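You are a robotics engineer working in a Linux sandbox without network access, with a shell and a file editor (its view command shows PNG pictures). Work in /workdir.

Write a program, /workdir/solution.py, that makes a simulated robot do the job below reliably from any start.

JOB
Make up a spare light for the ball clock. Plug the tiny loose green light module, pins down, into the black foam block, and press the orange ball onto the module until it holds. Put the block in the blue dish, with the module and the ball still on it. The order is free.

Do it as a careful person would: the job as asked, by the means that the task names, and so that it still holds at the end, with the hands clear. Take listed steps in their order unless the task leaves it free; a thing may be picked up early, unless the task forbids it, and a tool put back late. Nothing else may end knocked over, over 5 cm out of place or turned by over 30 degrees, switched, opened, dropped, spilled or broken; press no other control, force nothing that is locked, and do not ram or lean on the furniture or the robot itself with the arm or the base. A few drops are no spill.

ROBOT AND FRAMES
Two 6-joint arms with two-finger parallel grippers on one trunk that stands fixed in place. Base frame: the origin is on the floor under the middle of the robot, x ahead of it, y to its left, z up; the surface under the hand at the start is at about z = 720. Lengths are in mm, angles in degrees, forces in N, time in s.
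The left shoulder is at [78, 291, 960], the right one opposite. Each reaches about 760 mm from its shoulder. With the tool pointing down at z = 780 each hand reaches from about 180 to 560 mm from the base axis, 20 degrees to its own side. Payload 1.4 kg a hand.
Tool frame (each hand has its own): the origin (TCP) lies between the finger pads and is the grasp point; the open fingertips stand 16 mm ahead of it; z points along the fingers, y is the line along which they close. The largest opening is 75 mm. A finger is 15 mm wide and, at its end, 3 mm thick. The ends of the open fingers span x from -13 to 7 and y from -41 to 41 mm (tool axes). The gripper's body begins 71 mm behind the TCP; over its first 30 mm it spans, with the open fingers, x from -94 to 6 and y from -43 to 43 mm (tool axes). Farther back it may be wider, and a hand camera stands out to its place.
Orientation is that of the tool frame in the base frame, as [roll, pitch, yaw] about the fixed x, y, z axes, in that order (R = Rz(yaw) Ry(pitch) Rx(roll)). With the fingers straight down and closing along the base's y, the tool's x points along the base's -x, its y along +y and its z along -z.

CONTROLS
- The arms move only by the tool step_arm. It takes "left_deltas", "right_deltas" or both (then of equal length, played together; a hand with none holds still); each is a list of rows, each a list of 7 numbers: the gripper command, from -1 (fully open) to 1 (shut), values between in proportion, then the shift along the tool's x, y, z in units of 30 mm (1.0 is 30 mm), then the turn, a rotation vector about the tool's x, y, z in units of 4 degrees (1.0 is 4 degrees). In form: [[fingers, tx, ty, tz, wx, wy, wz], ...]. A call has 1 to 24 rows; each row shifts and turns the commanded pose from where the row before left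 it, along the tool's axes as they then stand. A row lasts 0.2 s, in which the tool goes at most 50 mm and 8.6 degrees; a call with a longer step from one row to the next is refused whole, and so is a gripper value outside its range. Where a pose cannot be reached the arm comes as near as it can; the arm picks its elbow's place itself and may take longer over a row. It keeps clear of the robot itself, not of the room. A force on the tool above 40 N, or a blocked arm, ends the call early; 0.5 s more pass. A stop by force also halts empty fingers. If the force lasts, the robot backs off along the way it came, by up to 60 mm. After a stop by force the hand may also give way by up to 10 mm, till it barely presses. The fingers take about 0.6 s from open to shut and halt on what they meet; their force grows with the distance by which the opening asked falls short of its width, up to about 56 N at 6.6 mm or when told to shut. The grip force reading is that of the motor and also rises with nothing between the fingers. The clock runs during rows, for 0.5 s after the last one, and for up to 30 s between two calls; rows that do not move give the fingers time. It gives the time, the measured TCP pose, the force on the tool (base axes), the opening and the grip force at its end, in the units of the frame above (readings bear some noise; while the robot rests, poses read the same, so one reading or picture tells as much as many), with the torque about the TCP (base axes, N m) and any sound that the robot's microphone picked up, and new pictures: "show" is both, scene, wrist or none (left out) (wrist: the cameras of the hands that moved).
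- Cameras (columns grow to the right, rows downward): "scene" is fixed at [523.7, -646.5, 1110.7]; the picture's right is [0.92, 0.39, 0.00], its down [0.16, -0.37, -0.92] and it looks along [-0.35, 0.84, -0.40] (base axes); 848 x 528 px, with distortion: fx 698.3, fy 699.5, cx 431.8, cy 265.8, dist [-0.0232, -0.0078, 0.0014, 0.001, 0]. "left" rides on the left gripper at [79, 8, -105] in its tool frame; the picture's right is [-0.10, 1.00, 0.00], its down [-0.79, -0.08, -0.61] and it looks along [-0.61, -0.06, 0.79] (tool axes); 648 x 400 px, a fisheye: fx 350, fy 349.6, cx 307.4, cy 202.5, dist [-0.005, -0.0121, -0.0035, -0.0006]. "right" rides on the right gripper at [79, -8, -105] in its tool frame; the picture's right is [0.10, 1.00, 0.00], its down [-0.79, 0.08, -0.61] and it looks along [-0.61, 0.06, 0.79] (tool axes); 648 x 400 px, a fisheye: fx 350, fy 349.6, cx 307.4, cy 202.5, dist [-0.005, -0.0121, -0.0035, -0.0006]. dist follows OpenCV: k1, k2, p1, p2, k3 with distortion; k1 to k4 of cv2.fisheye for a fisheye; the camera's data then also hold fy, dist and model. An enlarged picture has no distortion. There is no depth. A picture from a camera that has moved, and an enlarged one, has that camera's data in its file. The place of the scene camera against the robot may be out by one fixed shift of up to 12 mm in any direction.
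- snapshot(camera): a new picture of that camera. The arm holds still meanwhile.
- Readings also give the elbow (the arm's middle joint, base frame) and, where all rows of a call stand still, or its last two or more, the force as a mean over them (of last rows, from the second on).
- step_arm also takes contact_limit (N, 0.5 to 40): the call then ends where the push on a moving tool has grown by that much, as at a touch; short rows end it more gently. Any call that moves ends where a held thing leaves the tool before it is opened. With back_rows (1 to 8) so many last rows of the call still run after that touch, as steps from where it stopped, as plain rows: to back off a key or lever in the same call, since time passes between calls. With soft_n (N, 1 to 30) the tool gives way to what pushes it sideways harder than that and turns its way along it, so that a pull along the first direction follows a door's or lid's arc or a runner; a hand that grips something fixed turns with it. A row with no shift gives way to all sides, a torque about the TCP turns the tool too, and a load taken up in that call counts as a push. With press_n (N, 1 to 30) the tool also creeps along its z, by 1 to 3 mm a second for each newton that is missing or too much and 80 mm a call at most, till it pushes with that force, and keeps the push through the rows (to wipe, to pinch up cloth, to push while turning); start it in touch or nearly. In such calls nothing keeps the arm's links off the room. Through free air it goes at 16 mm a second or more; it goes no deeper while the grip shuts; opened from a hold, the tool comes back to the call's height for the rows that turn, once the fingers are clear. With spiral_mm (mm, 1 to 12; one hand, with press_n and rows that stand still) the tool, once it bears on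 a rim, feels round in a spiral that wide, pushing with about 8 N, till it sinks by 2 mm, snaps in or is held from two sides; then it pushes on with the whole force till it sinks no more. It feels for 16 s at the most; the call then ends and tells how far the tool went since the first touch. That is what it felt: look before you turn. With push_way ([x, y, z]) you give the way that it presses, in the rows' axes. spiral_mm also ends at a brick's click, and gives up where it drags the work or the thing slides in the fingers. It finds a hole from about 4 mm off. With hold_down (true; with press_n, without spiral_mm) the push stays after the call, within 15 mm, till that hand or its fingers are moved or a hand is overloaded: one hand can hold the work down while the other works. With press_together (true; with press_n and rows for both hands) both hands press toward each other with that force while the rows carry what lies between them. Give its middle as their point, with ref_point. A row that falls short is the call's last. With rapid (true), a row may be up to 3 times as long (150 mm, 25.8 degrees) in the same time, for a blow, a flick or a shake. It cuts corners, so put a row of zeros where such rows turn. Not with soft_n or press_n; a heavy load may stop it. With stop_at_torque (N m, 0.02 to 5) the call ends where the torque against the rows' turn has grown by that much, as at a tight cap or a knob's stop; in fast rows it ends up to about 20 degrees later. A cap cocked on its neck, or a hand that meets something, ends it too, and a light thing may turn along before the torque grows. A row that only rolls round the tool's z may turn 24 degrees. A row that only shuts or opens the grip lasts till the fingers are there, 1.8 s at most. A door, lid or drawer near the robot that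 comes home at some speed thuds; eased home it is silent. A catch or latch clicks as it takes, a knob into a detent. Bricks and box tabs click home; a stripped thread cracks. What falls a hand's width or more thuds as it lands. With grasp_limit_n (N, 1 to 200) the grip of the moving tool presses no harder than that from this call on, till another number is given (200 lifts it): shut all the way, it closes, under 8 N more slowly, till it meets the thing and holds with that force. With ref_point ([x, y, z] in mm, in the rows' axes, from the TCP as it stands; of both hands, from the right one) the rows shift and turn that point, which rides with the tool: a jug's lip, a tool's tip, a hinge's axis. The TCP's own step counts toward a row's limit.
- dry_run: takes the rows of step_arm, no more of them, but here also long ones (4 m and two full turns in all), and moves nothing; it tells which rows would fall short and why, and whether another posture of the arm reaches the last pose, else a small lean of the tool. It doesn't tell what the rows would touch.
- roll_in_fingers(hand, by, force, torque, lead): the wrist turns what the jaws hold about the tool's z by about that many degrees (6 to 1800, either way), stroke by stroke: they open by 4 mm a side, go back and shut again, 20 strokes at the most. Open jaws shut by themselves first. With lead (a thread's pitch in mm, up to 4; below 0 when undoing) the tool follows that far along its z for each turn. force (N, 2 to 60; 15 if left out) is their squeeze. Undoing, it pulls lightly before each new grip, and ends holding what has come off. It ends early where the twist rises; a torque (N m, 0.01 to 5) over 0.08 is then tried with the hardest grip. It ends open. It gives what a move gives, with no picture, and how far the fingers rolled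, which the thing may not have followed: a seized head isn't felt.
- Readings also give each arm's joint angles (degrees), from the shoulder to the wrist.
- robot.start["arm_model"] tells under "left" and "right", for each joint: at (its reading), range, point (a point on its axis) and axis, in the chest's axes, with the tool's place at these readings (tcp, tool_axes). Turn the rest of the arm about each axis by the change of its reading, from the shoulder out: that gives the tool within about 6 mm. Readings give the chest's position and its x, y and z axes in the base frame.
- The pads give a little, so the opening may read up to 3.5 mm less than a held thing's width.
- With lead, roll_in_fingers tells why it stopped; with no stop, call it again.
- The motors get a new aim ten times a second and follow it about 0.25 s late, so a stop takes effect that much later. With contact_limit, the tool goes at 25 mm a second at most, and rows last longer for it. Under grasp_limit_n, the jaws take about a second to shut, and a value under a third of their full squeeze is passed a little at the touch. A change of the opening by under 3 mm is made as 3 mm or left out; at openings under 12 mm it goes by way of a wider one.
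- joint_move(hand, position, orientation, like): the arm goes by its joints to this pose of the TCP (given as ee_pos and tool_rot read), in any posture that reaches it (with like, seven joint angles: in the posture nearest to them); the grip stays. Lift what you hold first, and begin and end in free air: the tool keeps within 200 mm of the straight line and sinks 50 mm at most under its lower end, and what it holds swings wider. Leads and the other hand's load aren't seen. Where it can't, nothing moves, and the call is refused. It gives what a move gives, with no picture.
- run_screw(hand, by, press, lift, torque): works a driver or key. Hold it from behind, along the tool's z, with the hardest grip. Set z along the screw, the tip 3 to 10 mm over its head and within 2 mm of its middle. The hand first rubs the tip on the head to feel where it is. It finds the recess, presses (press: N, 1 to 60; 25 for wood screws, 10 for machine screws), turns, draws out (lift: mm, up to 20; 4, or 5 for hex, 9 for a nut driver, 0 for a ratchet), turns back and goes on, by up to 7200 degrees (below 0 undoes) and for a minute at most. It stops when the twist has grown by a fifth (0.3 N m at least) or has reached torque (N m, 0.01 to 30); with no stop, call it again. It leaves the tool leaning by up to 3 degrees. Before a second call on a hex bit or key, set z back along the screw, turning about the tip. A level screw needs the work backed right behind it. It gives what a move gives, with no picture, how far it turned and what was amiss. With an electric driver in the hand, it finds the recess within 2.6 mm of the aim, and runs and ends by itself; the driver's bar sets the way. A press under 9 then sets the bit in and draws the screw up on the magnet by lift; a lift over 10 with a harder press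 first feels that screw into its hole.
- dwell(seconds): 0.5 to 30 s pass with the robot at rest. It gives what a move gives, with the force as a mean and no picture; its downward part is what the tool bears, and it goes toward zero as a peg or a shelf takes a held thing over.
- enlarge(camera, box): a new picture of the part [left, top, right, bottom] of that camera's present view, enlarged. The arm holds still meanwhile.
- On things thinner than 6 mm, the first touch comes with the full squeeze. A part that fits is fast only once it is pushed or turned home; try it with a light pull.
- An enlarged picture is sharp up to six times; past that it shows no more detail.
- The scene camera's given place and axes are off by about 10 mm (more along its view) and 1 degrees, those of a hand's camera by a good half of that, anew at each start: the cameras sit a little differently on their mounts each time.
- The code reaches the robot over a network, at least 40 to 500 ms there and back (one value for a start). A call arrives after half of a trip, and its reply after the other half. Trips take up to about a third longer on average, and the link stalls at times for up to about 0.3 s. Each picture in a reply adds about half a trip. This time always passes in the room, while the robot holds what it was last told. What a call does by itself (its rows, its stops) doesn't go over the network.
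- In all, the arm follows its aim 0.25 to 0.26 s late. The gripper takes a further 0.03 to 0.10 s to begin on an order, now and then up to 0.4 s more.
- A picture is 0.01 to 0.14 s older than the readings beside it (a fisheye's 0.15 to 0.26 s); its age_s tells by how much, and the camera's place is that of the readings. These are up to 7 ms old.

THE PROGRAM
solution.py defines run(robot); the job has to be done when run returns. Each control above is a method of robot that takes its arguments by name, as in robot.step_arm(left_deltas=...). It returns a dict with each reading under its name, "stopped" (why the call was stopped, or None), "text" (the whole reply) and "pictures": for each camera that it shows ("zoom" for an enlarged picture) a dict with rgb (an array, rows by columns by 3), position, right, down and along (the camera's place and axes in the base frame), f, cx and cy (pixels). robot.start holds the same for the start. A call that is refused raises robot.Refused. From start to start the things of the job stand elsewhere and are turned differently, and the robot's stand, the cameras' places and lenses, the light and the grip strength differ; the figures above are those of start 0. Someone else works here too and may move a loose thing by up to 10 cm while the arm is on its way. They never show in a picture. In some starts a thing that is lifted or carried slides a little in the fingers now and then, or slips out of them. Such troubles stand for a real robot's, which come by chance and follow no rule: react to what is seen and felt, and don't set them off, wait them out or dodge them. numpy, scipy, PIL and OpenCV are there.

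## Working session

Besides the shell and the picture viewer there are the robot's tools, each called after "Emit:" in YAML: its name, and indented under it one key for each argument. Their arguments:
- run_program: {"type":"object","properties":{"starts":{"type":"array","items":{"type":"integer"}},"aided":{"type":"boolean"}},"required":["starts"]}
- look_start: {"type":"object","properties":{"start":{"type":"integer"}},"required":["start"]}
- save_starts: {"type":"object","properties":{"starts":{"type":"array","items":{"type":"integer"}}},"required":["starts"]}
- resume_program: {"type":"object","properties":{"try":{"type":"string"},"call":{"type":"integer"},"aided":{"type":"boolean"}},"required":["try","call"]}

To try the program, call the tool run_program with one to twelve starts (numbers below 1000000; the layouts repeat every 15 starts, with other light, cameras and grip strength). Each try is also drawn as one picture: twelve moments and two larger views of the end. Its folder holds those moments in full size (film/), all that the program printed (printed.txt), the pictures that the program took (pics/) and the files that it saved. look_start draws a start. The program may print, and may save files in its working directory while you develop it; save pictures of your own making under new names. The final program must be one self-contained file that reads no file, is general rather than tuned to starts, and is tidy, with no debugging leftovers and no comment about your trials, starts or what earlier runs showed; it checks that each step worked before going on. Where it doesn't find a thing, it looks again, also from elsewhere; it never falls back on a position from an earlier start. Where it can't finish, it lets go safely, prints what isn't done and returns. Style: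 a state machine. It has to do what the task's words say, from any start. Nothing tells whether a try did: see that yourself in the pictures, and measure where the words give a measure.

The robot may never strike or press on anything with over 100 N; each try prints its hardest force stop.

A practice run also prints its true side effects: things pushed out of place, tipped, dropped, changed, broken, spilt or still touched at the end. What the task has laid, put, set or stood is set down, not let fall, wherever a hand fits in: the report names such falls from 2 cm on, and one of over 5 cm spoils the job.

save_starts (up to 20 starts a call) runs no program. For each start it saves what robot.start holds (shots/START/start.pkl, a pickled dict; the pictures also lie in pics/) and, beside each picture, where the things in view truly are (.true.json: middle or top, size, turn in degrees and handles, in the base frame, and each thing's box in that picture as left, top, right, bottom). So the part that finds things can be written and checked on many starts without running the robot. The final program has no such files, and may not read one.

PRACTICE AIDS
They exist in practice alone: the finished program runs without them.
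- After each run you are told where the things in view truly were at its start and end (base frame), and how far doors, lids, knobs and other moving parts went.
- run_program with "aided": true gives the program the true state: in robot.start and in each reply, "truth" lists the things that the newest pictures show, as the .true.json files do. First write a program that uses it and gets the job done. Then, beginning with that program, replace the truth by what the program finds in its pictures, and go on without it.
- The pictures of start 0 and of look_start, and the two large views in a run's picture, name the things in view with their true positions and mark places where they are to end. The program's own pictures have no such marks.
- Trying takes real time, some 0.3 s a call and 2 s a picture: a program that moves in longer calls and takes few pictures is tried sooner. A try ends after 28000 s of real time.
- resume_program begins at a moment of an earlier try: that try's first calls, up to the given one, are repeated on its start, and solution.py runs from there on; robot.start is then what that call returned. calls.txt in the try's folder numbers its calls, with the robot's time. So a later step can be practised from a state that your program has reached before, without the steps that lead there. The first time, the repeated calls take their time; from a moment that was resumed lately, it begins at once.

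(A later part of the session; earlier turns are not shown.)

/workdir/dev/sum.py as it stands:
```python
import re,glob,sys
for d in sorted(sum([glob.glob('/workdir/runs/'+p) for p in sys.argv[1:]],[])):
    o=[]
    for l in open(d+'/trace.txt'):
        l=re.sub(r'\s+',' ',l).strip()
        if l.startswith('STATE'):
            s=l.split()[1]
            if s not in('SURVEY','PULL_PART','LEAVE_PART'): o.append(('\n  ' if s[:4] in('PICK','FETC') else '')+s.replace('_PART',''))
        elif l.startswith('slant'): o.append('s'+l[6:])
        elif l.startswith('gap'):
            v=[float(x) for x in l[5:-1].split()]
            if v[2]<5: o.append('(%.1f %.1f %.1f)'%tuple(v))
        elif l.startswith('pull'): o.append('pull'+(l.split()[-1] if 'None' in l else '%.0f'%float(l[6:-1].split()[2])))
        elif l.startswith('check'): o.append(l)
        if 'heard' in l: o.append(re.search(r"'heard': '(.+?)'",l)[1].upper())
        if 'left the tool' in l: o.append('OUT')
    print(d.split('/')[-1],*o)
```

Emit:
run_program:
  starts: [100,104,112,113,114,115,116,117,118,119,120,121]
  aided: true

```text
start 100: the program ran to its end; ended at 374 s after 397 calls; force stops 0; side effects: none; picture: runs/048_start100/film.png
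truly, at the start (base frame, mm): black foam block middle [523.0, 127.0, 724.0], turned -55.0 degrees; light module from the foam block middle [389.0, 146.0, 724.0], turned -15.0 degrees; blue dish middle [362.0, 25.0, 731.0], turned 68.0 degrees; ping pong ball middle [580.0, 10.0, 740.0], turned -90.0 degrees; tester contact slider middle [597.0, 328.0, 745.0], slid to -0.0 (shut 0.0, open 12.0); cell tester middle [615.0, 360.0, 733.0], turned -90.0 degrees; alkaline cell middle [568.0, 490.0, 729.0], turned -90.0 degrees
truly, at the end (base frame, mm): black foam block middle [362.0, 25.0, 726.0], turned -85.0 degrees; light module from the foam block middle [362.0, 25.0, 734.0], turned -85.0 degrees; blue dish middle [362.0, 25.0, 731.0], turned 68.0 degrees; ping pong ball middle [362.0, 25.0, 753.0], turned -77.0 degrees; tester contact slider middle [597.0, 328.0, 745.0], slid to -0.0 (shut 0.0, open 12.0); cell tester middle [615.0, 360.0, 733.0], turned -90.0 degrees
truly, parts that move: tester contact slider slides from 0 (shut) to 12 (open) mm: -0 at the start, -0 to -0 on the way, -0 at the end
The spare light stands in the dish.

start 104: the program ran to its end; ended at 217 s after 315 calls; force stops 0; side effects: none; picture: runs/048_start104/film.png
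truly, at the start (base frame, mm): black foam block middle [494.0, 175.0, 724.0], turned 75.0 degrees; light module from the foam block middle [367.0, 92.0, 724.0], turned -17.0 degrees; blue dish middle [332.0, -145.0, 731.0], turned -64.0 degrees; tester contact slider middle [597.0, 329.0, 745.0], slid to -0.0 (shut 0.0, open 12.0); ping pong ball middle [580.0, 10.0, 740.0], turned -90.0 degrees; cell tester middle [615.0, 360.0, 733.0], turned -90.0 degrees; alkaline cell middle [568.0, 490.0, 729.0], turned -90.0 degrees; alkaline cell middle [588.0, 490.0, 729.0], turned -90.0 degrees; small cell tray middle [600.0, 490.0, 726.0], turned -90.0 degrees; rechargeable cell middle [608.0, 490.0, 729.0], turned -90.0 degrees; rechargeable cell middle [628.0, 490.0, 729.0], turned -90.0 degrees; green carrier board middle [645.0, -305.0, 757.0], turned -86.0 degrees
truly, at the end (base frame, mm): black foam block middle [333.0, -142.0, 726.0], turned 20.0 degrees; light module from the foam block middle [333.0, -142.0, 734.0], turned 21.0 degrees; blue dish middle [332.0, -145.0, 731.0], turned -64.0 degrees; ping pong ball middle [333.0, -142.0, 753.0], turned -132.0 degrees; green carrier board middle [645.0, -305.0, 757.0], turned -86.0 degrees; tester contact slider middle [597.0, 329.0, 745.0], slid to -0.0 (shut 0.0, open 12.0); alkaline cell middle [568.0, 490.0, 729.0], turned -90.0 degrees
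truly, parts that move: tester contact slider slides from 0 (shut) to 12 (open) mm: -0 at the start, -0 to -0 on the way, -0 at the end
The spare light stands in the dish.

start 112: the program ran to its end; ended at 306 s after 401 calls; force stops 0; side effects: none; picture: runs/048_start112/film.png
truly, at the start (base frame, mm): black foam block middle [410.0, -49.0, 724.0], turned 163.0 degrees; light module from the foam block middle [316.0, 189.0, 724.0], turned -94.0 degrees; blue dish middle [284.0, -76.0, 731.0], turned -145.0 degrees; ping pong ball middle [480.0, -40.0, 740.0], turned -90.0 degrees; green carrier board middle [545.0, -355.0, 757.0], turned -86.0 degrees; tester contact slider middle [497.0, 279.0, 745.0], slid to -0.0 (shut 0.0, open 12.0); offcut tin middle [635.0, -245.0, 761.0], turned -84.0 degrees; cell tester middle [515.0, 310.0, 733.0], turned -90.0 degrees
truly, at the end (base frame, mm): black foam block middle [288.0, -77.0, 726.0], turned 148.0 degrees; light module from the foam block middle [288.0, -77.0, 734.0], turned -32.0 degrees; blue dish middle [284.0, -76.0, 731.0], turned -145.0 degrees; tester contact slider middle [497.0, 279.0, 745.0], slid to -0.0 (shut 0.0, open 12.0); ping pong ball middle [288.0, -77.0, 753.0], turned -116.0 degrees; cell tester middle [515.0, 310.0, 733.0], turned -90.0 degrees; green carrier board middle [545.0, -355.0, 757.0], turned -86.0 degrees; alkaline cell middle [468.0, 440.0, 729.0], turned -90.0 degrees; alkaline cell middle [488.0, 440.0, 729.0], turned -90.0 degrees; small cell tray middle [500.0, 440.0, 726.0], turned -90.0 degrees; rechargeable cell middle [508.0, 440.0, 729.0], turned -90.0 degrees; rechargeable cell middle [528.0, 440.0, 729.0], turned -90.0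 degrees
truly, parts that move: tester contact slider slides from 0 (shut) to 12 (open) mm: -0 at the start, -0 to -0 on the way, -0 at the end
The spare light stands in the dish.

start 113: the program ran to its end; ended at 469 s after 705 calls; force stops 0; side effects: none; picture: runs/048_start113/film.png
truly, at the start (base frame, mm): black foam block middle [455.0, 63.0, 724.0], turned -36.0 degrees; light module from the foam block middle [388.0, 216.0, 724.0], turned -98.0 degrees; blue dish middle [429.0, -92.0, 731.0], turned -97.0 degrees; ping pong ball middle [530.0, 10.0, 740.0], turned -90.0 degrees; tester contact slider middle [547.0, 329.0, 745.0], slid to -0.0 (shut 0.0, open 12.0); cell tester middle [565.0, 360.0, 733.0], turned -90.0 degrees; green carrier board middle [595.0, -305.0, 757.0], turned -86.0 degrees; sleeve offcut middle [672.0, -190.0, 757.0], turned -98.0 degrees; alkaline cell middle [518.0, 490.0, 729.0], turned -90.0 degrees; alkaline cell middle [538.0, 490.0, 729.0], turned -90.0 degrees; offcut tin middle [685.0, -195.0, 761.0], turned -84.0 degrees; small cell tray middle [550.0, 490.0, 726.0], turned -90.0 degrees; rechargeable cell middle [558.0, 490.0, 729.0], turned -90.0 degrees; bare copper lead middle [655.0, -280.0, 754.0], turned -70.0 degrees; rechargeable cell middle [578.0, 490.0, 729.0], turned -90.0 degrees; yellow jumper wire middle [751.0, 44.0, 749.0]
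truly, at the end (base frame, mm): black foam block middle [431.0, -93.0, 726.0], turned -52.0 degrees; light module from the foam block middle [431.0, -93.0, 734.0], turned -52.0 degrees; blue dish middle [429.0, -92.0, 731.0], turned -97.0 degrees; ping pong ball middle [431.0, -93.0, 753.0], turned -113.0 degrees; tester contact slider middle [547.0, 329.0, 745.0], slid to -0.0 (shut 0.0, open 12.0); cell tester middle [565.0, 360.0, 733.0], turned -90.0 degrees; green carrier board middle [595.0, -305.0, 757.0], turned -86.0 degrees
truly, parts that move: tester contact slider slides from 0 (shut) to 12 (open) mm: -0 at the start, -0 to -0 on the way, -0 at the end
BRING_PART: stopped in row 4 (left hand): the held thing left the tool; the commanded pose is now the measured one
PRESS_PART: a pose is out of the left hand's reach
PRESS_PART: a pose is out of the left hand's reach
The spare light stands in the dish.

start 114: the program ran to its end; ended at 261 s after 376 calls; force stops 0; side effects: none; picture: runs/048_start114/film.png
truly, at the start (base frame, mm): black foam block middle [473.0, -2.0, 724.0], turned 37.0 degrees; light module from the foam block middle [336.0, 193.0, 724.0], turned -36.0 degrees; blue dish middle [372.0, -262.0, 731.0], turned 118.0 degrees; ping pong ball middle [530.0, -90.0, 740.0], turned -90.0 degrees; tester contact slider middle [547.0, 228.0, 745.0], slid to -0.0 (shut 0.0, open 12.0); cell tester middle [565.0, 260.0, 733.0], turned -90.0 degrees; green carrier board middle [595.0, -405.0, 757.0], turned -86.0 degrees; sleeve offcut middle [672.0, -290.0, 757.0], turned -98.0 degrees; offcut tin middle [685.0, -295.0, 761.0], turned -84.0 degrees; sleeve offcut middle [685.0, -295.0, 757.0], turned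 -84.0 degrees; alkaline cell middle [518.0, 390.0, 729.0], turned -90.0 degrees; alkaline cell middle [538.0, 390.0, 729.0], turned -90.0 degrees; small cell tray middle [550.0, 390.0, 726.0], turned -90.0 degrees; rechargeable cell middle [558.0, 390.0, 729.0], turned -90.0 degrees
truly, at the end (base frame, mm): black foam block middle [371.0, -263.0, 726.0], turned -17.0 degrees; light module from the foam block middle [371.0, -263.0, 734.0], turned -16.0 degrees; blue dish middle [372.0, -262.0, 731.0], turned 118.0 degrees; ping pong ball middle [371.0, -263.0, 753.0], turned -107.0 degrees; alkaline cell middle [518.0, 390.0, 729.0], turned -90.0 degrees; alkaline cell middle [538.0, 390.0, 729.0], turned -90.0 degrees; tester contact slider middle [547.0, 228.0, 745.0], slid to -0.0 (shut 0.0, open 12.0); small cell tray middle [550.0, 390.0, 726.0], turned -90.0 degrees; rechargeable cell middle [558.0, 390.0, 729.0], turned -90.0 degrees; cell tester middle [565.0, 260.0, 733.0], turned -90.0 degrees; rechargeable cell middle [578.0, 390.0, 729.0], turned -90.0 degrees; green carrier board middle [595.0, -405.0, 757.0], turned -86.0 degrees; sponge middle [550.0, 505.0, 736.0]
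truly, parts that move: tester contact slider slides from 0 (shut) to 12 (open) mm: -0 at the start, -0 to -0 on the way, -0 at the end
The spare light stands in the dish.

start 115: the program ran to its end; ended at 1119 s after 1374 calls; force stops 0; side effects: none; picture: runs/048_start115/film.png
truly, at the start (base frame, mm): black foam block middle [523.0, 127.0, 724.0], turned -55.0 degrees; light module from the foam block middle [389.0, 146.0, 724.0], turned -15.0 degrees; blue dish middle [362.0, 25.0, 731.0], turned 68.0 degrees; ping pong ball middle [580.0, 10.0, 740.0], turned -90.0 degrees; tester contact slider middle [597.0, 328.0, 745.0], slid to -0.0 (shut 0.0, open 12.0); cell tester middle [615.0, 360.0, 733.0], turned -90.0 degrees; green carrier board middle [645.0, -305.0, 757.0], turned -86.0 degrees; alkaline cell middle [568.0, 490.0, 729.0], turned -90.0 degrees; alkaline cell middle [588.0, 490.0, 729.0], turned -90.0 degrees; small cell tray middle [600.0, 490.0, 726.0], turned -90.0 degrees; rechargeable cell middle [608.0, 490.0, 729.0], turned -90.0 degrees
truly, at the end (base frame, mm): black foam block middle [326.0, 249.0, 724.0], turned -48.0 degrees; light module from the foam block middle [326.0, 249.0, 732.0], turned -48.0 degrees; blue dish middle [362.0, 25.0, 731.0], turned 68.0 degrees; ping pong ball middle [569.0, 13.0, 740.0], turned -95.0 degrees; offcut tin middle [735.0, -195.0, 761.0], turned -84.0 degrees; ping pong ball middle [842.0, 11.0, 755.0], turned -104.0 degrees; tester contact slider middle [597.0, 328.0, 745.0], slid to -0.0 (shut 0.0, open 12.0); clock breadboard middle [865.0, 46.0, 726.0], turned -104.0 degrees; cell tester middle [615.0, 360.0, 733.0], turned -90.0 degrees; green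 carrier board middle [645.0, -305.0, 757.0], turned -86.0 degrees; clear blister tub middle [881.0, -89.0, 768.0], turned -158.0 degrees; controller board middle [881.0, -89.0, 789.0], turned -158.0 degrees; brass wool pot middle [765.0, -335.0, 763.0], turned -90.0 degrees
truly, parts that move: tester contact slider slides from 0 (shut) to 12 (open) mm: -0 at the start, -0 to -0 on the way, -0 at the end
PRESS_PART: row 1 steps farther than a row can; nothing moved
PRESS_PART: a pose is out of the left hand's reach
PULL_PART: the ball does not go home
PRESS_PART: a pose is out of the left hand's reach
PULL_PART: the ball does not go home
Not done: the ball is not on the module; the block is not in the dish.

start 116: the program ran to its end; ended at 212 s after 296 calls; force stops 0; side effects: none; picture: runs/048_start116/film.png
truly, at the start (base frame, mm): black foam block middle [436.0, 113.0, 724.0], turned 2.0 degrees; light module from the foam block middle [337.0, 232.0, 724.0], turned -139.0 degrees; blue dish middle [374.0, -150.0, 731.0], turned 38.0 degrees; ping pong ball middle [480.0, 10.0, 740.0], turned -90.0 degrees; tester contact slider middle [497.0, 328.0, 745.0], slid to -0.0 (shut 0.0, open 12.0); green carrier board middle [545.0, -305.0, 757.0], turned -86.0 degrees; sleeve offcut middle [622.0, -190.0, 757.0], turned -98.0 degrees; cell tester middle [515.0, 360.0, 733.0], turned -90.0 degrees; offcut tin middle [635.0, -195.0, 761.0], turned -84.0 degrees; sleeve offcut middle [635.0, -195.0, 757.0], turned -84.0 degrees; bare copper lead middle [605.0, -280.0, 754.0], turned -70.0 degrees; sleeve offcut middle [648.0, -200.0, 757.0], turned -70.0 degrees; alkaline cell middle [468.0, 490.0, 729.0], turned -90.0 degrees
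truly, at the end (base frame, mm): black foam block middle [377.0, -151.0, 726.0], turned -22.0 degrees; light module from the foam block middle [377.0, -151.0, 734.0], turned 158.0 degrees; blue dish middle [374.0, -150.0, 731.0], turned 38.0 degrees; ping pong ball middle [377.0, -151.0, 753.0], turned -105.0 degrees; tester contact slider middle [497.0, 328.0, 745.0], slid to -0.0 (shut 0.0, open 12.0); green carrier board middle [545.0, -305.0, 757.0], turned -86.0 degrees; alkaline cell middle [468.0, 490.0, 729.0], turned -90.0 degrees; cell tester middle [515.0, 360.0, 733.0], turned -90.0 degrees; alkaline cell middle [488.0, 490.0, 729.0], turned -90.0 degrees; small cell tray middle [500.0, 490.0, 726.0], turned -90.0 degrees; bare copper lead middle [605.0, -280.0, 754.0], turned -70.0 degrees; sleeve offcut middle [622.0, -190.0, 757.0], turned -98.0 degrees; rechargeable cell middle [508.0, 490.0, 729.0], turned -90.0 degrees; offcut tin middle [635.0, -195.0, 761.0], turned -84.0 degrees; sleeve offcut middle [635.0, -195.0, 757.0], turned -84.0 degrees; rechargeable cell middle [528.0, 490.0, 729.0], turned -90.0 degrees
truly, parts that move: tester contact slider slides from 0 (shut) to 12 (open) mm: -0 at the start, -0 to -0 on the way, -0 at the end; third right parts cabinet drawer slides from 0 (shut) to 125 (open) mm: 0 at the start, 0 to 0 on the way, 0 at the end; second right parts cabinet drawer slides from 0 (shut) to 125 (open) mm: 0 at the start, 0 to 0 on the way, 0 at the end; bottom right parts cabinet drawer slides from 0 (shut) to 125 (open) mm: 0 at the start, 0 to 0 on the way, 0 at the end
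The spare light stands in the dish.

start 117: the program ran to its end; ended at 231 s after 335 calls; force stops 0; side effects: none; picture: runs/048_start117/film.png
truly, at the start (base frame, mm): black foam block middle [483.0, -21.0, 724.0], turned -161.0 degrees; light module from the foam block middle [284.0, 19.0, 724.0], turned -122.0 degrees; blue dish middle [366.0, -249.0, 731.0], turned 3.0 degrees; ping pong ball middle [480.0, -90.0, 740.0], turned -90.0 degrees; tester contact slider middle [497.0, 228.0, 745.0], slid to -0.0 (shut 0.0, open 12.0); cell tester middle [515.0, 260.0, 733.0], turned -90.0 degrees; green carrier board middle [545.0, -405.0, 757.0], turned -86.0 degrees; offcut tin middle [635.0, -295.0, 761.0], turned -84.0 degrees; alkaline cell middle [468.0, 390.0, 729.0], turned -90.0 degrees; alkaline cell middle [488.0, 390.0, 729.0], turned -90.0 degrees; small cell tray middle [500.0, 390.0, 726.0], turned -90.0 degrees; rechargeable cell middle [508.0, 390.0, 729.0], turned -90.0 degrees; yellow jumper wire middle [701.0, -56.0, 749.0]; blue jumper wire middle [702.0, -59.0, 753.0]; white jumper wire middle [705.0, -63.0, 756.0]; rechargeable cell middle [528.0, 390.0, 729.0], turned -90.0 degrees
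truly, at the end (base frame, mm): black foam block middle [365.0, -249.0, 726.0], turned 178.0 degrees; light module from the foam block middle [365.0, -249.0, 734.0], turned -2.0 degrees; blue dish middle [366.0, -249.0, 731.0], turned 3.0 degrees; ping pong ball middle [365.0, -249.0, 753.0], turned -107.0 degrees; alkaline cell middle [468.0, 390.0, 729.0], turned -90.0 degrees; alkaline cell middle [488.0, 390.0, 729.0], turned -90.0 degrees; tester contact slider middle [497.0, 228.0, 745.0], slid to -0.0 (shut 0.0, open 12.0); small cell tray middle [500.0, 390.0, 726.0], turned -90.0 degrees; rechargeable cell middle [508.0, 390.0, 729.0], turned -90.0 degrees; cell tester middle [515.0, 260.0, 733.0], turned -90.0 degrees; rechargeable cell middle [528.0, 390.0, 729.0], turned -90.0 degrees; sponge middle [500.0, 505.0, 736.0]; green carrier board middle [545.0, -405.0, 757.0], turned -86.0 degrees; offcut tin middle [635.0, -295.0, 761.0], turned -84.0 degrees; red flat cell tub middle [480.0, 605.0, 745.0], turned -90.0 degrees
truly, parts that move: tester contact slider slides from 0 (shut) to 12 (open) mm: -0 at the start, -0 to -0 on the way, -0 at the end
The spare light stands in the dish.

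start 118: the program ran to its end; ended at 227 s after 332 calls; force stops 0; side effects: none; picture: runs/048_start118/film.png
truly, at the start (base frame, mm): black foam block middle [449.0, -76.0, 724.0], turned 8.0 degrees; light module from the foam block middle [291.0, 83.0, 724.0], turned 115.0 degrees; blue dish middle [378.0, -211.0, 731.0], turned 33.0 degrees; ping pong ball middle [530.0, -40.0, 740.0], turned -90.0 degrees; green carrier board middle [595.0, -355.0, 757.0], turned -86.0 degrees; sleeve offcut middle [672.0, -240.0, 757.0], turned -98.0 degrees; tester contact slider middle [547.0, 278.0, 745.0], slid to -0.0 (shut 0.0, open 12.0); offcut tin middle [685.0, -245.0, 761.0], turned -84.0 degrees; sleeve offcut middle [685.0, -245.0, 757.0], turned -84.0 degrees; sleeve offcut middle [698.0, -250.0, 757.0], turned -70.0 degrees; cell tester middle [565.0, 310.0, 733.0], turned -90.0 degrees; soldering iron middle [690.0, -465.0, 787.0], turned 0.0 degrees; brass wool pot middle [715.0, -385.0, 763.0], turned -90.0 degrees; iron rest middle [700.0, -465.0, 775.0], turned -90.0 degrees; barrel power plug middle [814.0, -166.0, 801.0], turned -158.0 degrees; white jumper wire middle [755.0, -13.0, 756.0]
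truly, at the end (base frame, mm): black foam block middle [378.0, -210.0, 726.0], turned -5.0 degrees; light module from the foam block middle [378.0, -210.0, 734.0], turned 175.0 degrees; blue dish middle [378.0, -211.0, 731.0], turned 33.0 degrees; ping pong ball middle [378.0, -210.0, 753.0], turned -103.0 degrees; alkaline cell middle [518.0, 440.0, 729.0], turned -90.0 degrees; tester contact slider middle [547.0, 278.0, 745.0], slid to -0.0 (shut 0.0, open 12.0); alkaline cell middle [538.0, 440.0, 729.0], turned -90.0 degrees; green carrier board middle [595.0, -355.0, 757.0], turned -86.0 degrees; cell tester middle [565.0, 310.0, 733.0], turned -90.0 degrees; small cell tray middle [550.0, 440.0, 726.0], turned -90.0 degrees; rechargeable cell middle [558.0, 440.0, 729.0], turned -90.0 degrees; rechargeable cell middle [578.0, 440.0, 729.0], turned -90.0 degrees; sleeve offcut middle [672.0, -240.0, 757.0], turned -98.0 degrees
truly, parts that move: tester contact slider slides from 0 (shut) to 12 (open) mm: -0 at the start, -0 to -0 on the way, -0 at the end
The spare light stands in the dish.

start 119: the program ran to its end; ended at 320 s after 347 calls; force stops 0; side effects: none; picture: runs/048_start119/film.png
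truly, at the start (base frame, mm): black foam block middle [494.0, 175.0, 724.0], turned 75.0 degrees; light module from the foam block middle [367.0, 92.0, 724.0], turned -17.0 degrees; blue dish middle [332.0, -145.0, 731.0], turned -64.0 degrees; tester contact slider middle [597.0, 328.0, 745.0], slid to -0.0 (shut 0.0, open 12.0); cell tester middle [615.0, 360.0, 733.0], turned -90.0 degrees; ping pong ball middle [580.0, 10.0, 740.0], turned -90.0 degrees; alkaline cell middle [568.0, 490.0, 729.0], turned -90.0 degrees; alkaline cell middle [588.0, 490.0, 729.0], turned -90.0 degrees; small cell tray middle [600.0, 490.0, 726.0], turned -90.0 degrees; rechargeable cell middle [608.0, 490.0, 729.0], turned -90.0 degrees; rechargeable cell middle [628.0, 490.0, 729.0], turned -90.0 degrees; green carrier board middle [645.0, -305.0, 757.0], turned -86.0 degrees
truly, at the end (base frame, mm): black foam block middle [333.0, -143.0, 726.0], turned 22.0 degrees; light module from the foam block middle [333.0, -143.0, 734.0], turned 23.0 degrees; blue dish middle [332.0, -145.0, 731.0], turned -64.0 degrees; ping pong ball middle [333.0, -143.0, 753.0], turned -128.0 degrees; green carrier board middle [645.0, -305.0, 757.0], turned -86.0 degrees; tester contact slider middle [597.0, 328.0, 745.0], slid to -0.0 (shut 0.0, open 12.0); alkaline cell middle [568.0, 490.0, 729.0], turned -90.0 degrees
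truly, parts that move: tester contact slider slides from 0 (shut) to 12 (open) mm: -0 at the start, -0 to -0 on the way, -0 at the end
The spare light stands in the dish.

start 120: the program ran to its end; ended at 255 s after 442 calls; force stops 0; side effects: none; picture: runs/048_start120/film.png
truly, at the start (base frame, mm): black foam block middle [396.0, 63.0, 724.0], turned -21.0 degrees; light module from the foam block middle [271.0, 194.0, 724.0], turned 134.0 degrees; blue dish middle [351.0, -160.0, 731.0], turned -145.0 degrees; ping pong ball middle [480.0, -40.0, 740.0], turned -90.0 degrees; alkaline cell middle [468.0, 440.0, 729.0], turned -90.0 degrees; alkaline cell middle [488.0, 440.0, 729.0], turned -90.0 degrees; small cell tray middle [500.0, 440.0, 726.0], turned -90.0 degrees; sponge middle [500.0, 555.0, 736.0]; rechargeable cell middle [508.0, 440.0, 729.0], turned -90.0 degrees; rechargeable cell middle [528.0, 440.0, 729.0], turned -90.0 degrees; red flat cell tub middle [480.0, 655.0, 745.0], turned -90.0 degrees; tester contact slider middle [497.0, 279.0, 745.0], slid to -0.0 (shut 0.0, open 12.0); cell tester middle [515.0, 310.0, 733.0], turned -90.0 degrees; green carrier board middle [545.0, -355.0, 757.0], turned -86.0 degrees
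truly, at the end (base frame, mm): black foam block middle [396.0, 63.0, 724.0], turned -21.0 degrees; light module from the foam block middle [178.0, 174.0, 724.0], turned 137.0 degrees; blue dish middle [351.0, -160.0, 731.0], turned -145.0 degrees; tester contact slider middle [497.0, 279.0, 745.0], slid to -0.0 (shut 0.0, open 12.0); cell tester middle [515.0, 310.0, 733.0], turned -90.0 degrees; ping pong ball middle [480.0, -40.0, 740.0], turned -90.0 degrees; alkaline cell middle [468.0, 440.0, 729.0], turned -90.0 degrees; green carrier board middle [545.0, -355.0, 757.0], turned -86.0 degrees; alkaline cell middle [488.0, 440.0, 729.0], turned -90.0 degrees; small cell tray middle [500.0, 440.0, 726.0], turned -90.0 degrees; rechargeable cell middle [508.0, 440.0, 729.0], turned -90.0 degrees; rechargeable cell middle [528.0, 440.0, 729.0], turned -90.0 degrees; soldering iron middle [641.0, -465.0, 787.0], turned 0.0 degrees
truly, parts that move: tester contact slider slides from 0 (shut) to 12 (open) mm: -0 at the start, -0 to -0 on the way, -0 at the end; top right parts cabinet drawer slides from 0 (shut) to 125 (open) mm: 0 at the start, 0 to 0 on the way, 0 at the end; second right parts cabinet drawer slides from 0 (shut) to 125 (open) mm: 0 at the start, 0 to 0 on the way, 0 at the end; third right parts cabinet drawer slides from 0 (shut) to 125 (open) mm: 0 at the start, 0 to 0 on the way, 0 at the end
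PICK_PART: the light module is out of reach
PICK_PART: the light module is out of reach
PICK_PART: the light module is out of reach
PICK_PART: the light module is out of reach
PICK_PART: the light module is out of reach
Not done: the module is not plugged into the foam block; the ball is not on the module; the block is not in the dish.

start 121: the program ran to its end; ended at 313 s after 337 calls; force stops 0; side effects: none; picture: runs/048_start121/film.png
truly, at the start (base frame, mm): black foam block middle [475.0, 58.0, 724.0], turned -63.0 degrees; light module from the foam block middle [339.0, 164.0, 724.0], turned 78.0 degrees; blue dish middle [329.0, -182.0, 731.0], turned -127.0 degrees; ping pong ball middle [530.0, -40.0, 740.0], turned -90.0 degrees; tester contact slider middle [547.0, 278.0, 745.0], slid to -0.0 (shut 0.0, open 12.0); cell tester middle [565.0, 310.0, 733.0], turned -90.0 degrees; green carrier board middle [595.0, -355.0, 757.0], turned -86.0 degrees; offcut tin middle [685.0, -245.0, 761.0], turned -84.0 degrees; alkaline cell middle [518.0, 440.0, 729.0], turned -90.0 degrees; alkaline cell middle [538.0, 440.0, 729.0], turned -90.0 degrees; small cell tray middle [550.0, 440.0, 726.0], turned -90.0 degrees; rechargeable cell middle [558.0, 440.0, 729.0], turned -90.0 degrees; rechargeable cell middle [578.0, 440.0, 729.0], turned -90.0 degrees
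truly, at the end (base frame, mm): black foam block middle [327.0, -185.0, 726.0], turned -102.0 degrees; light module from the foam block middle [327.0, -185.0, 734.0], turned 78.0 degrees; blue dish middle [329.0, -182.0, 731.0], turned -127.0 degrees; ping pong ball middle [327.0, -185.0, 753.0], turned -96.0 degrees; alkaline cell middle [518.0, 440.0, 729.0], turned -90.0 degrees; tester contact slider middle [547.0, 278.0, 745.0], slid to -0.0 (shut 0.0, open 12.0); alkaline cell middle [538.0, 440.0, 729.0], turned -90.0 degrees; cell tester middle [565.0, 310.0, 733.0], turned -90.0 degrees; green carrier board middle [595.0, -355.0, 757.0], turned -86.0 degrees; small cell tray middle [550.0, 440.0, 726.0], turned -90.0 degrees; rechargeable cell middle [558.0, 440.0, 729.0], turned -90.0 degrees; rechargeable cell middle [578.0, 440.0, 729.0], turned -90.0 degrees
truly, parts that move: tester contact slider slides from 0 (shut) to 12 (open) mm: -0 at the start, -0 to -0 on the way, -0 at the end
The spare light stands in the dish.
```

```bash
cd /workdir && python dev/sum.py '048_*' | grep -v -E "PICK_LIGHT|FETCH" | cut -c1-260; grep -E "^spot" runs/048_start11[35]/trace.txt | uniq | cut -c1-120; grep -h "TRUE black" runs/048_start115/trace.txt | awk 'NR<14' | cut -c1-70; grep -B7 "STATE RECOVER" runs/048_start113/trace.txt | grep -v -E "hold|module" | tail -12 | cut -c1-120
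```

```text
048_start100 
  PICK s0 s0 BRING PRESS SNAP (-1.3 -0.2 -0.4) pull-0 
  PICK s35 s35 BRING PRESS (-1.1 0.4 1.6) SNAP (-0.7 0.6 -0.1) pull0 
048_start104 
  PICK s0 s0 BRING PRESS SNAP (-1.8 1.0 -0.6) pull-0 
  PICK s25 s30 BRING PRESS (-1.3 0.2 1.6) SNAP (0.0 0.0 -0.2) pull-0 
048_start112 
  PICK s0 s0 BRING PRESS SNAP (-1.1 0.2 0.5) pull1 
  PICK s20 s20 BRING PRESS (-1.0 0.2 1.4) SNAP (0.0 -0.3 -0.2) pull0 
048_start113 
  PICK s0 s0 BRING OUT RECOVER PUT_BACK 
  PICK s0 s0 BRING pull18 PRESS SNAP (-1.0 0.1 -0.0) pull0 
  PICK s20 s20 BRING PRESS (-1.7 -0.0 1.7) RECOVER BRING pull17 PRESS (-1.5 -0.8 1.8) RECOVER PUT_BACK 
  PICK s20 s25 BRING PRESS (-1.4 -0.6 1.7) SNAP (-0.5 -1.2 -0.5) pull-0 
048_start114 
  PICK s0 s0 BRING PRESS SNAP (-0.3 -0.2 0.9) pull1 
  PICK s15 s15 BRING PRESS (-1.4 0.3 1.5) SNAP (-0.3 0.5 -0.4) pull0 
048_start115 
  PICK s0 s0 BRING PRESS SNAP (-1.2 0.5 0.9) pull1 
  PICK s25 s35 BRING PRESS (-2.2 -1.2 1.9) pull15 PRESS (-0.7 -0.1 1.9) (2.4 -0.2 2.1) pull14 PRESS (1.1 -0.3 2.2) (1.3 -0.7 2.1) (2.0 -0.5 2.2) (1.8 -0.8 2.3) (2.0 -0.7 2.3) pull15 PRESS (1.8 -1.2 2.2) (2.2 -0.9 2.2) pull16 PRESS (2.0 -1.1 2.2) pull17 PRESS (
  PICK s30 s30 BRING PRESS (-2.7 0.7 4.4) pull15 PRESS (-1.1 0.5 4.6) (1.5 -0.0 4.6) (2.8 0.4 4.6) pull14 PRESS (-0.4 -1.0 4.5) (2.3 -0.8 4.6) pull14 PRESS (2.2 -0.3 4.5) pull16 PRESS (1.4 0.1 4.6) (4.9 0.2 4.2) pull15 PRESS (1.6 -0.9 4.6) (8.2 -1.3 3.1) pull1
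  PICK s25 s30 BRING PRESS (-3.7 0.9 4.3) pull17 PRESS (-1.2 1.8 4.3) pull16 PRESS (0.2 -0.1 4.5) (1.2 0.1 4.4) (2.3 0.5 4.4) pull16 PRESS (3.1 0.7 4.3) pull18 PRESS (-1.5 -0.7 4.5) (4.1 -0.5 4.2) pull17 PRESS (0.7 -0.8 4.6) (12.2 -1.0 1.1) pullNone PRESS (3.9
048_start116 
  PICK s0 s0 s0 s0 BRING PRESS SNAP (-0.8 -0.5 0.4) pull0 
  PICK s10 s10 BRING PRESS (-0.9 -0.4 1.4) SNAP (-0.1 0.5 -0.4) pull-1 
048_start117 
  PICK s5 s0 BRING PRESS SNAP (0.6 0.3 0.4) pull-0 
  PICK s5 s5 BRING PRESS (-1.0 0.7 1.4) SNAP (-0.3 0.5 -0.5) pull-0 
048_start118 
  PICK s0 s0 BRING PRESS SNAP (-0.0 0.8 0.2) pull-0 
  PICK s20 s20 BRING PRESS (-2.8 0.2 3.8) pull14 PRESS (-0.9 0.4 1.2) SNAP (-0.1 -0.1 -0.7) pull-1 
048_start119 
  PICK s0 s0 BRING pullNone PRESS SNAP (-1.7 0.6 -0.2) pull0 
  PICK s40 s30 BRING PRESS (-1.7 -0.5 1.7) SNAP (-0.5 0.1 -0.2) pull0 
048_start120 
  PICK s0 s0 RECOVER PUT_BACK 
  PICK s-15 RECOVER PUT_BACK 
  PICK s-15 RECOVER PUT_BACK 
  PICK s-15 RECOVER PUT_BACK 
  PICK s-15
048_start121 
  PICK s0 s0 BRING PRESS SNAP (-1.7 -0.3 -0.3) pull0 
  PICK s20 s20 BRING PRESS (-4.9 0.7 4.0) pull15 PRESS (-0.9 -0.3 1.3) SNAP (0.2 0.1 -0.5) pull0 
runs/048_start113/trace.txt:spot [455.8  60.8 728. ] 67.23490778941772 [340.  30. 728.] 12.772738145863869
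runs/048_start113/trace.txt:spot [339.   37.1 728. ] 307.8987664473426 [310. 130. 728.] 29.913175365654
runs/048_start113/trace.txt:spot [311.7 144.3 728. ] 40.26425014636615 [310.  50. 728.] 9.433806969447524
runs/048_start113/trace.txt:spot [314.4 143.2 728. ] 63.12177000024326 [370. 110. 728.] 6.471206757288522
runs/048_start115/trace.txt:spot [511.9 131.7 728. ] 67.95598760664998 [470. 170. 728.] 5.825773159387377
runs/048_start115/trace.txt:spot [449.3 188.6 728. ] 0.0 [449.3 188.6 728. ] 0.0
runs/048_start115/trace.txt:spot [311.1 236.3 728. ] 136.10208043795456 [440. 190. 728.] 13.697890026579243
runs/048_start115/trace.txt:spot [336.5 225.7 728. ] 95.76375295262102 [430. 200. 728.] 9.697086495899208
      TRUE black foam b [523.0, 127.0, 724.0] -55.0 0 [720.0, 728.0]
      TRUE black foam b [526.0, 129.0, 724.0] -54.0 0 [720.0, 728.0]
      TRUE black foam b [526.0, 129.0, 734.0] -54.0 0 [729.0, 738.0]
      TRUE black foam b [467.0, 174.0, 732.0] -51.0 1 [728.0, 737.0]
      TRUE black foam b [470.0, 175.0, 732.0] -51.0 0 [728.0, 736.0]
      TRUE black foam b [469.0, 175.0, 724.0] -51.0 0 [720.0, 728.0]
      TRUE black foam b [470.0, 175.0, 724.0] -51.0 0 [720.0, 728.0]
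      TRUE black foam b [469.0, 176.0, 724.0] -51.0 0 [720.0, 728.0]
      TRUE black foam b [468.0, 176.0, 723.0] -51.0 0 [719.0, 727.0]
      TRUE black foam b [465.0, 177.0, 735.0] -51.0 1 [731.0, 740.0]
      TRUE black foam b [470.0, 174.0, 732.0] -51.0 1 [727.0, 736.0]
      TRUE black foam b [468.0, 175.0, 724.0] -51.0 0 [719.0, 728.0]
      TRUE black foam b [472.0, 179.0, 724.0] -51.0 0 [720.0, 728.0]
      TRUE ping pong ba [311.0, 141.0, 753.0] -95.0 1 [733.0, 773.0]
   fit61 ball sup 0.98 at [310.6 137.5 752.9] yaw 147.7 tilt 161.4
   fit62 foam block sup 0.88 at [312.  136.6 728.1] yaw 139.1 tilt 0.1
gap [-1.7 -0.   1.7]
STATE RECOVER
--
      TRUE black foam b [313.0, 140.0, 724.0] -39.0 0 [719.0, 728.0]
      TRUE ping pong ba [311.0, 140.0, 753.0] -95.0 1 [732.0, 773.0]
   fit72 ball sup 0.96 at [311.2 137.4 752.9] yaw 147.8 tilt 160.8
   fit73 foam block sup 0.88 at [312.9 137.3 728. ] yaw 139.5 tilt 0.1
gap [-1.5 -0.8  1.8]
STATE RECOVER
```

```bash
cd /workdir && awk '/STATE PICK_PART/{c++} c==2' runs/048_start115/trace.txt | grep -v -E "^locate|^slant|dish|TRUE light|ball sup|STATE" | cut -c1-110 | sed -n '12,84p'
```

```text
 l t154.4 n5 at[574.3   1.3 748.9] lead[-1.2 -0.9 -4.3] Fz0.8 w35.9 g4.4 {'grasp_limit_n': 7}  
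      TRUE ping pong ba [580.0, 9.0, 740.0] -90.0 0 [720.0, 760.0]
hold [-4.6  0.   3.2] [-0.  0.  0.]
 l t157.4 n9 at[572.8   3.1 773. ] lead[ 4.1 -3.3 13.9] Fz-2.3 w35.9 g4.5   
      TRUE ping pong ba [577.0, 10.0, 761.0] -92.0 4 [740.0, 783.0]
 l t161.1 n15 at[439.5 127.9 774.3] lead[ 2.3 -0.8  4.7] Fz-1.8 w35.0 g6.5   
      TRUE ping pong ba [443.0, 132.0, 762.0] -89.0 5 [740.0, 784.0]
hold [-0.9  0.   6.8] [-0.  0.  0.]
   fit37 foam block sup 0.78 at [472.5 172.3 737.5] yaw 127.9 tilt 1.5
   fit38 light module sup 0.73 at [473.  172.3 740.3] yaw 127.7 tilt 1.7
 l t164.3 n3 at[439.6 127.1 784.5] lead[ 2.8 -0.5  5.3] Fz-4.2 w35.0 g6.1   
      TRUE ping pong ba [443.0, 132.0, 772.0] -89.0 5 [750.0, 794.0]
 l t166.7 n5 at[464.9 172.3 785.4] lead[ 3.   0.9 -1.3] Fz-0.6 w38.7 g6.9   
      TRUE ping pong ba [468.0, 175.0, 774.0] -82.0 6 [752.0, 796.0]
 l t167.8 n2 at[464.6 172.3 785.4] lead[3.3 0.9 0.5] Fz-0.5 w38.9 g8.2   
 l t169.3 n4 at[466.  173.6 778.5] lead[ 1.1  1.1 -4.8] Fz2.5 w38.9 g7.8   
      TRUE ping pong ba [469.0, 176.0, 767.0] -82.0 6 [745.0, 790.0]
 l t171.1 n5 at[465.8 173.3 777.7] lead[ 1.3  1.4 -4. ] Fz1.8 w38.5 g20.5 {'grasp_limit_n': 25}  
      TRUE ping pong ba [469.0, 176.0, 767.0] -82.0 5 [744.0, 789.0]
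hold [-0.6  0.1  6.4] [-0.  0.  0.]
   fit40 foam block sup 0.94 at [471.4 174.2 734.7] yaw 127.7 tilt 0.1
gap [-1.1 -2.6 15. ]
 l t173.0 n3 at[465.5 174.9 773.4] lead[-0.8  2.6 -5.3] Fz1.5 w38.5 g20.5   
      TRUE ping pong ba [469.0, 178.0, 762.0] -81.0 5 [740.0, 785.0]
 l t174.2 n2 at[466.3 175.6 773.3] lead[ 1.1  1.5 -3.7] Fz2.1 w38.5 g20.9   
hold [-0.5  0.1  6.4] [-0.  0.  0.]
   fit42 foam block sup 0.93 at [471.6 174.6 734.6] yaw 127.7 tilt 0.1
gap [-1.5 -0.6 10.6]
 l t176.3 n4 at[467.4 175.8 764.1] lead[-5.4  3.  -9.8] Fz3.8 w38.5 g21.0   
      TRUE black foam b [474.0, 179.0, 724.0] -51.0 0 [720.0, 728.0]
      TRUE ping pong ba [471.0, 179.0, 753.0] -81.0 6 [731.0, 776.0]
hold [-0.4  0.1  6.4] [-0.  0.  0.]
   fit44 foam block sup 0.92 at [473.6 175.2 734. ] yaw 127.7 tilt 0.0
gap [-2.2 -1.2  1.9]
 l t179.1 n7 at[466.3 175.2 778.5] lead[ 4.2 -0.3  7.4] Fz-2.6 w38.5 g20.8   
      TRUE black foam b [472.0, 180.0, 724.0] -51.0 0 [720.0, 728.0]
      TRUE ping pong ba [469.0, 179.0, 766.0] -81.0 5 [744.0, 789.0]
hold [-0.5  0.1  6.3] [-0.  0.  0.]
   fit46 foam block sup 0.97 at [472.5 174.6 735.5] yaw 127.6 tilt 0.2
pull [-2.5 -0.5 14.9]
 l t181.4 n5 at[466.4 175.9 771.4] lead[ 0.5  2.5 -4. ] Fz1.3 w38.5 g21.4   
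      TRUE ping pong ba [469.0, 179.0, 760.0] -81.0 5 [738.0, 783.0]
 l t182.8 n3 at[469.7 176.  773.7] lead[ 1.4  1.6 -1.9] Fz1.6 w38.5 g21.3   
      TRUE ping pong ba [473.0, 179.0, 762.0] -81.0 5 [740.0, 785.0]
hold [-0.6  0.   6.4] [-0.  0.  0.]
   fit48 foam block sup 0.98 at [472.5 175.8 734.7] yaw 127.8 tilt 0.2
gap [ 1.3 -0.6 10.8]
 l t185.2 n5 at[469.2 176.3 764.1] lead[-5.7  3.8 -9.6] Fz2.3 w38.5 g20.8   
      TRUE black foam b [474.0, 180.0, 724.0] -51.0 0 [720.0, 728.0]
      TRUE ping pong ba [473.0, 179.0, 753.0] -81.0 6 [731.0, 776.0]
hold [-0.4  0.1  6.3] [-0.  0.  0.]
   fit50 foam block sup 0.92 at [473.6 175.1 734.1] yaw 127.7 tilt 0.1
gap [-0.7 -0.1  1.9]
 l t191.3 n24 at[473.5 175.4 762.7] lead[-22.2   7.1 -20.5] Fz5.4 w38.5 g20.5   
      TRUE black foam b [475.0, 180.0, 723.0] -51.0 0 [719.0, 728.0]
      TRUE ping pong ba [478.0, 179.0, 753.0] -82.0 9 [729.0, 777.0]
hold [-0.5  0.1  5.7] [-0.  0.  0.]
   fit52 foam block sup 1.00 at [474.7 175.2 733.1] yaw 127.9 tilt 0.3
gap [ 2.4 -0.2  2.1]
 l t194.6 n10 at[471.8 175.4 777.5] lead[ 4.8 -0.9  6.9] Fz-2.5 w38.5 g21.2   
      TRUE black foam b [467.0, 182.0, 724.0] -51.0 0 [720.0, 728.0]
      TRUE ping pong ba [475.0, 180.0, 766.0] -82.0 9 [742.0, 790.0]
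hold [-0.7  0.   5.8] [-0.  0.  0.]
   fit54 foam block sup 1.00 at [467.  177.  735.9] yaw 127.7 tilt 0.1
pull [ 8.4 -2.8 14.1]
 l t196.9 n5 at[470.2 177.3 771.5] lead[-2.1  1.2 -5.6] Fz2.0 w38.5 g20.7   
      TRUE ping pong ba [473.0, 180.0, 761.0] -82.0 9 [737.0, 785.0]
hold [-0.7  0.   5.7] [-0.  0.  0.]
   fit56 foam block sup 1.00 at [466.7 178.4 734.5] yaw 127.9 tilt 0.1
gap [ 7.4 -0.   9.5]
 l t199.1 n4 at[466.5 178.7 763.3] lead[-8.3  3.8 -9.6] Fz3.3 w38.5 g20.9   
      TRUE black foam b [469.0, 182.0, 724.0] -51.0 0 [720.0, 728.0]
      TRUE ping pong ba [470.0, 182.0, 753.0] -82.0 8 [730.0, 777.0]
```

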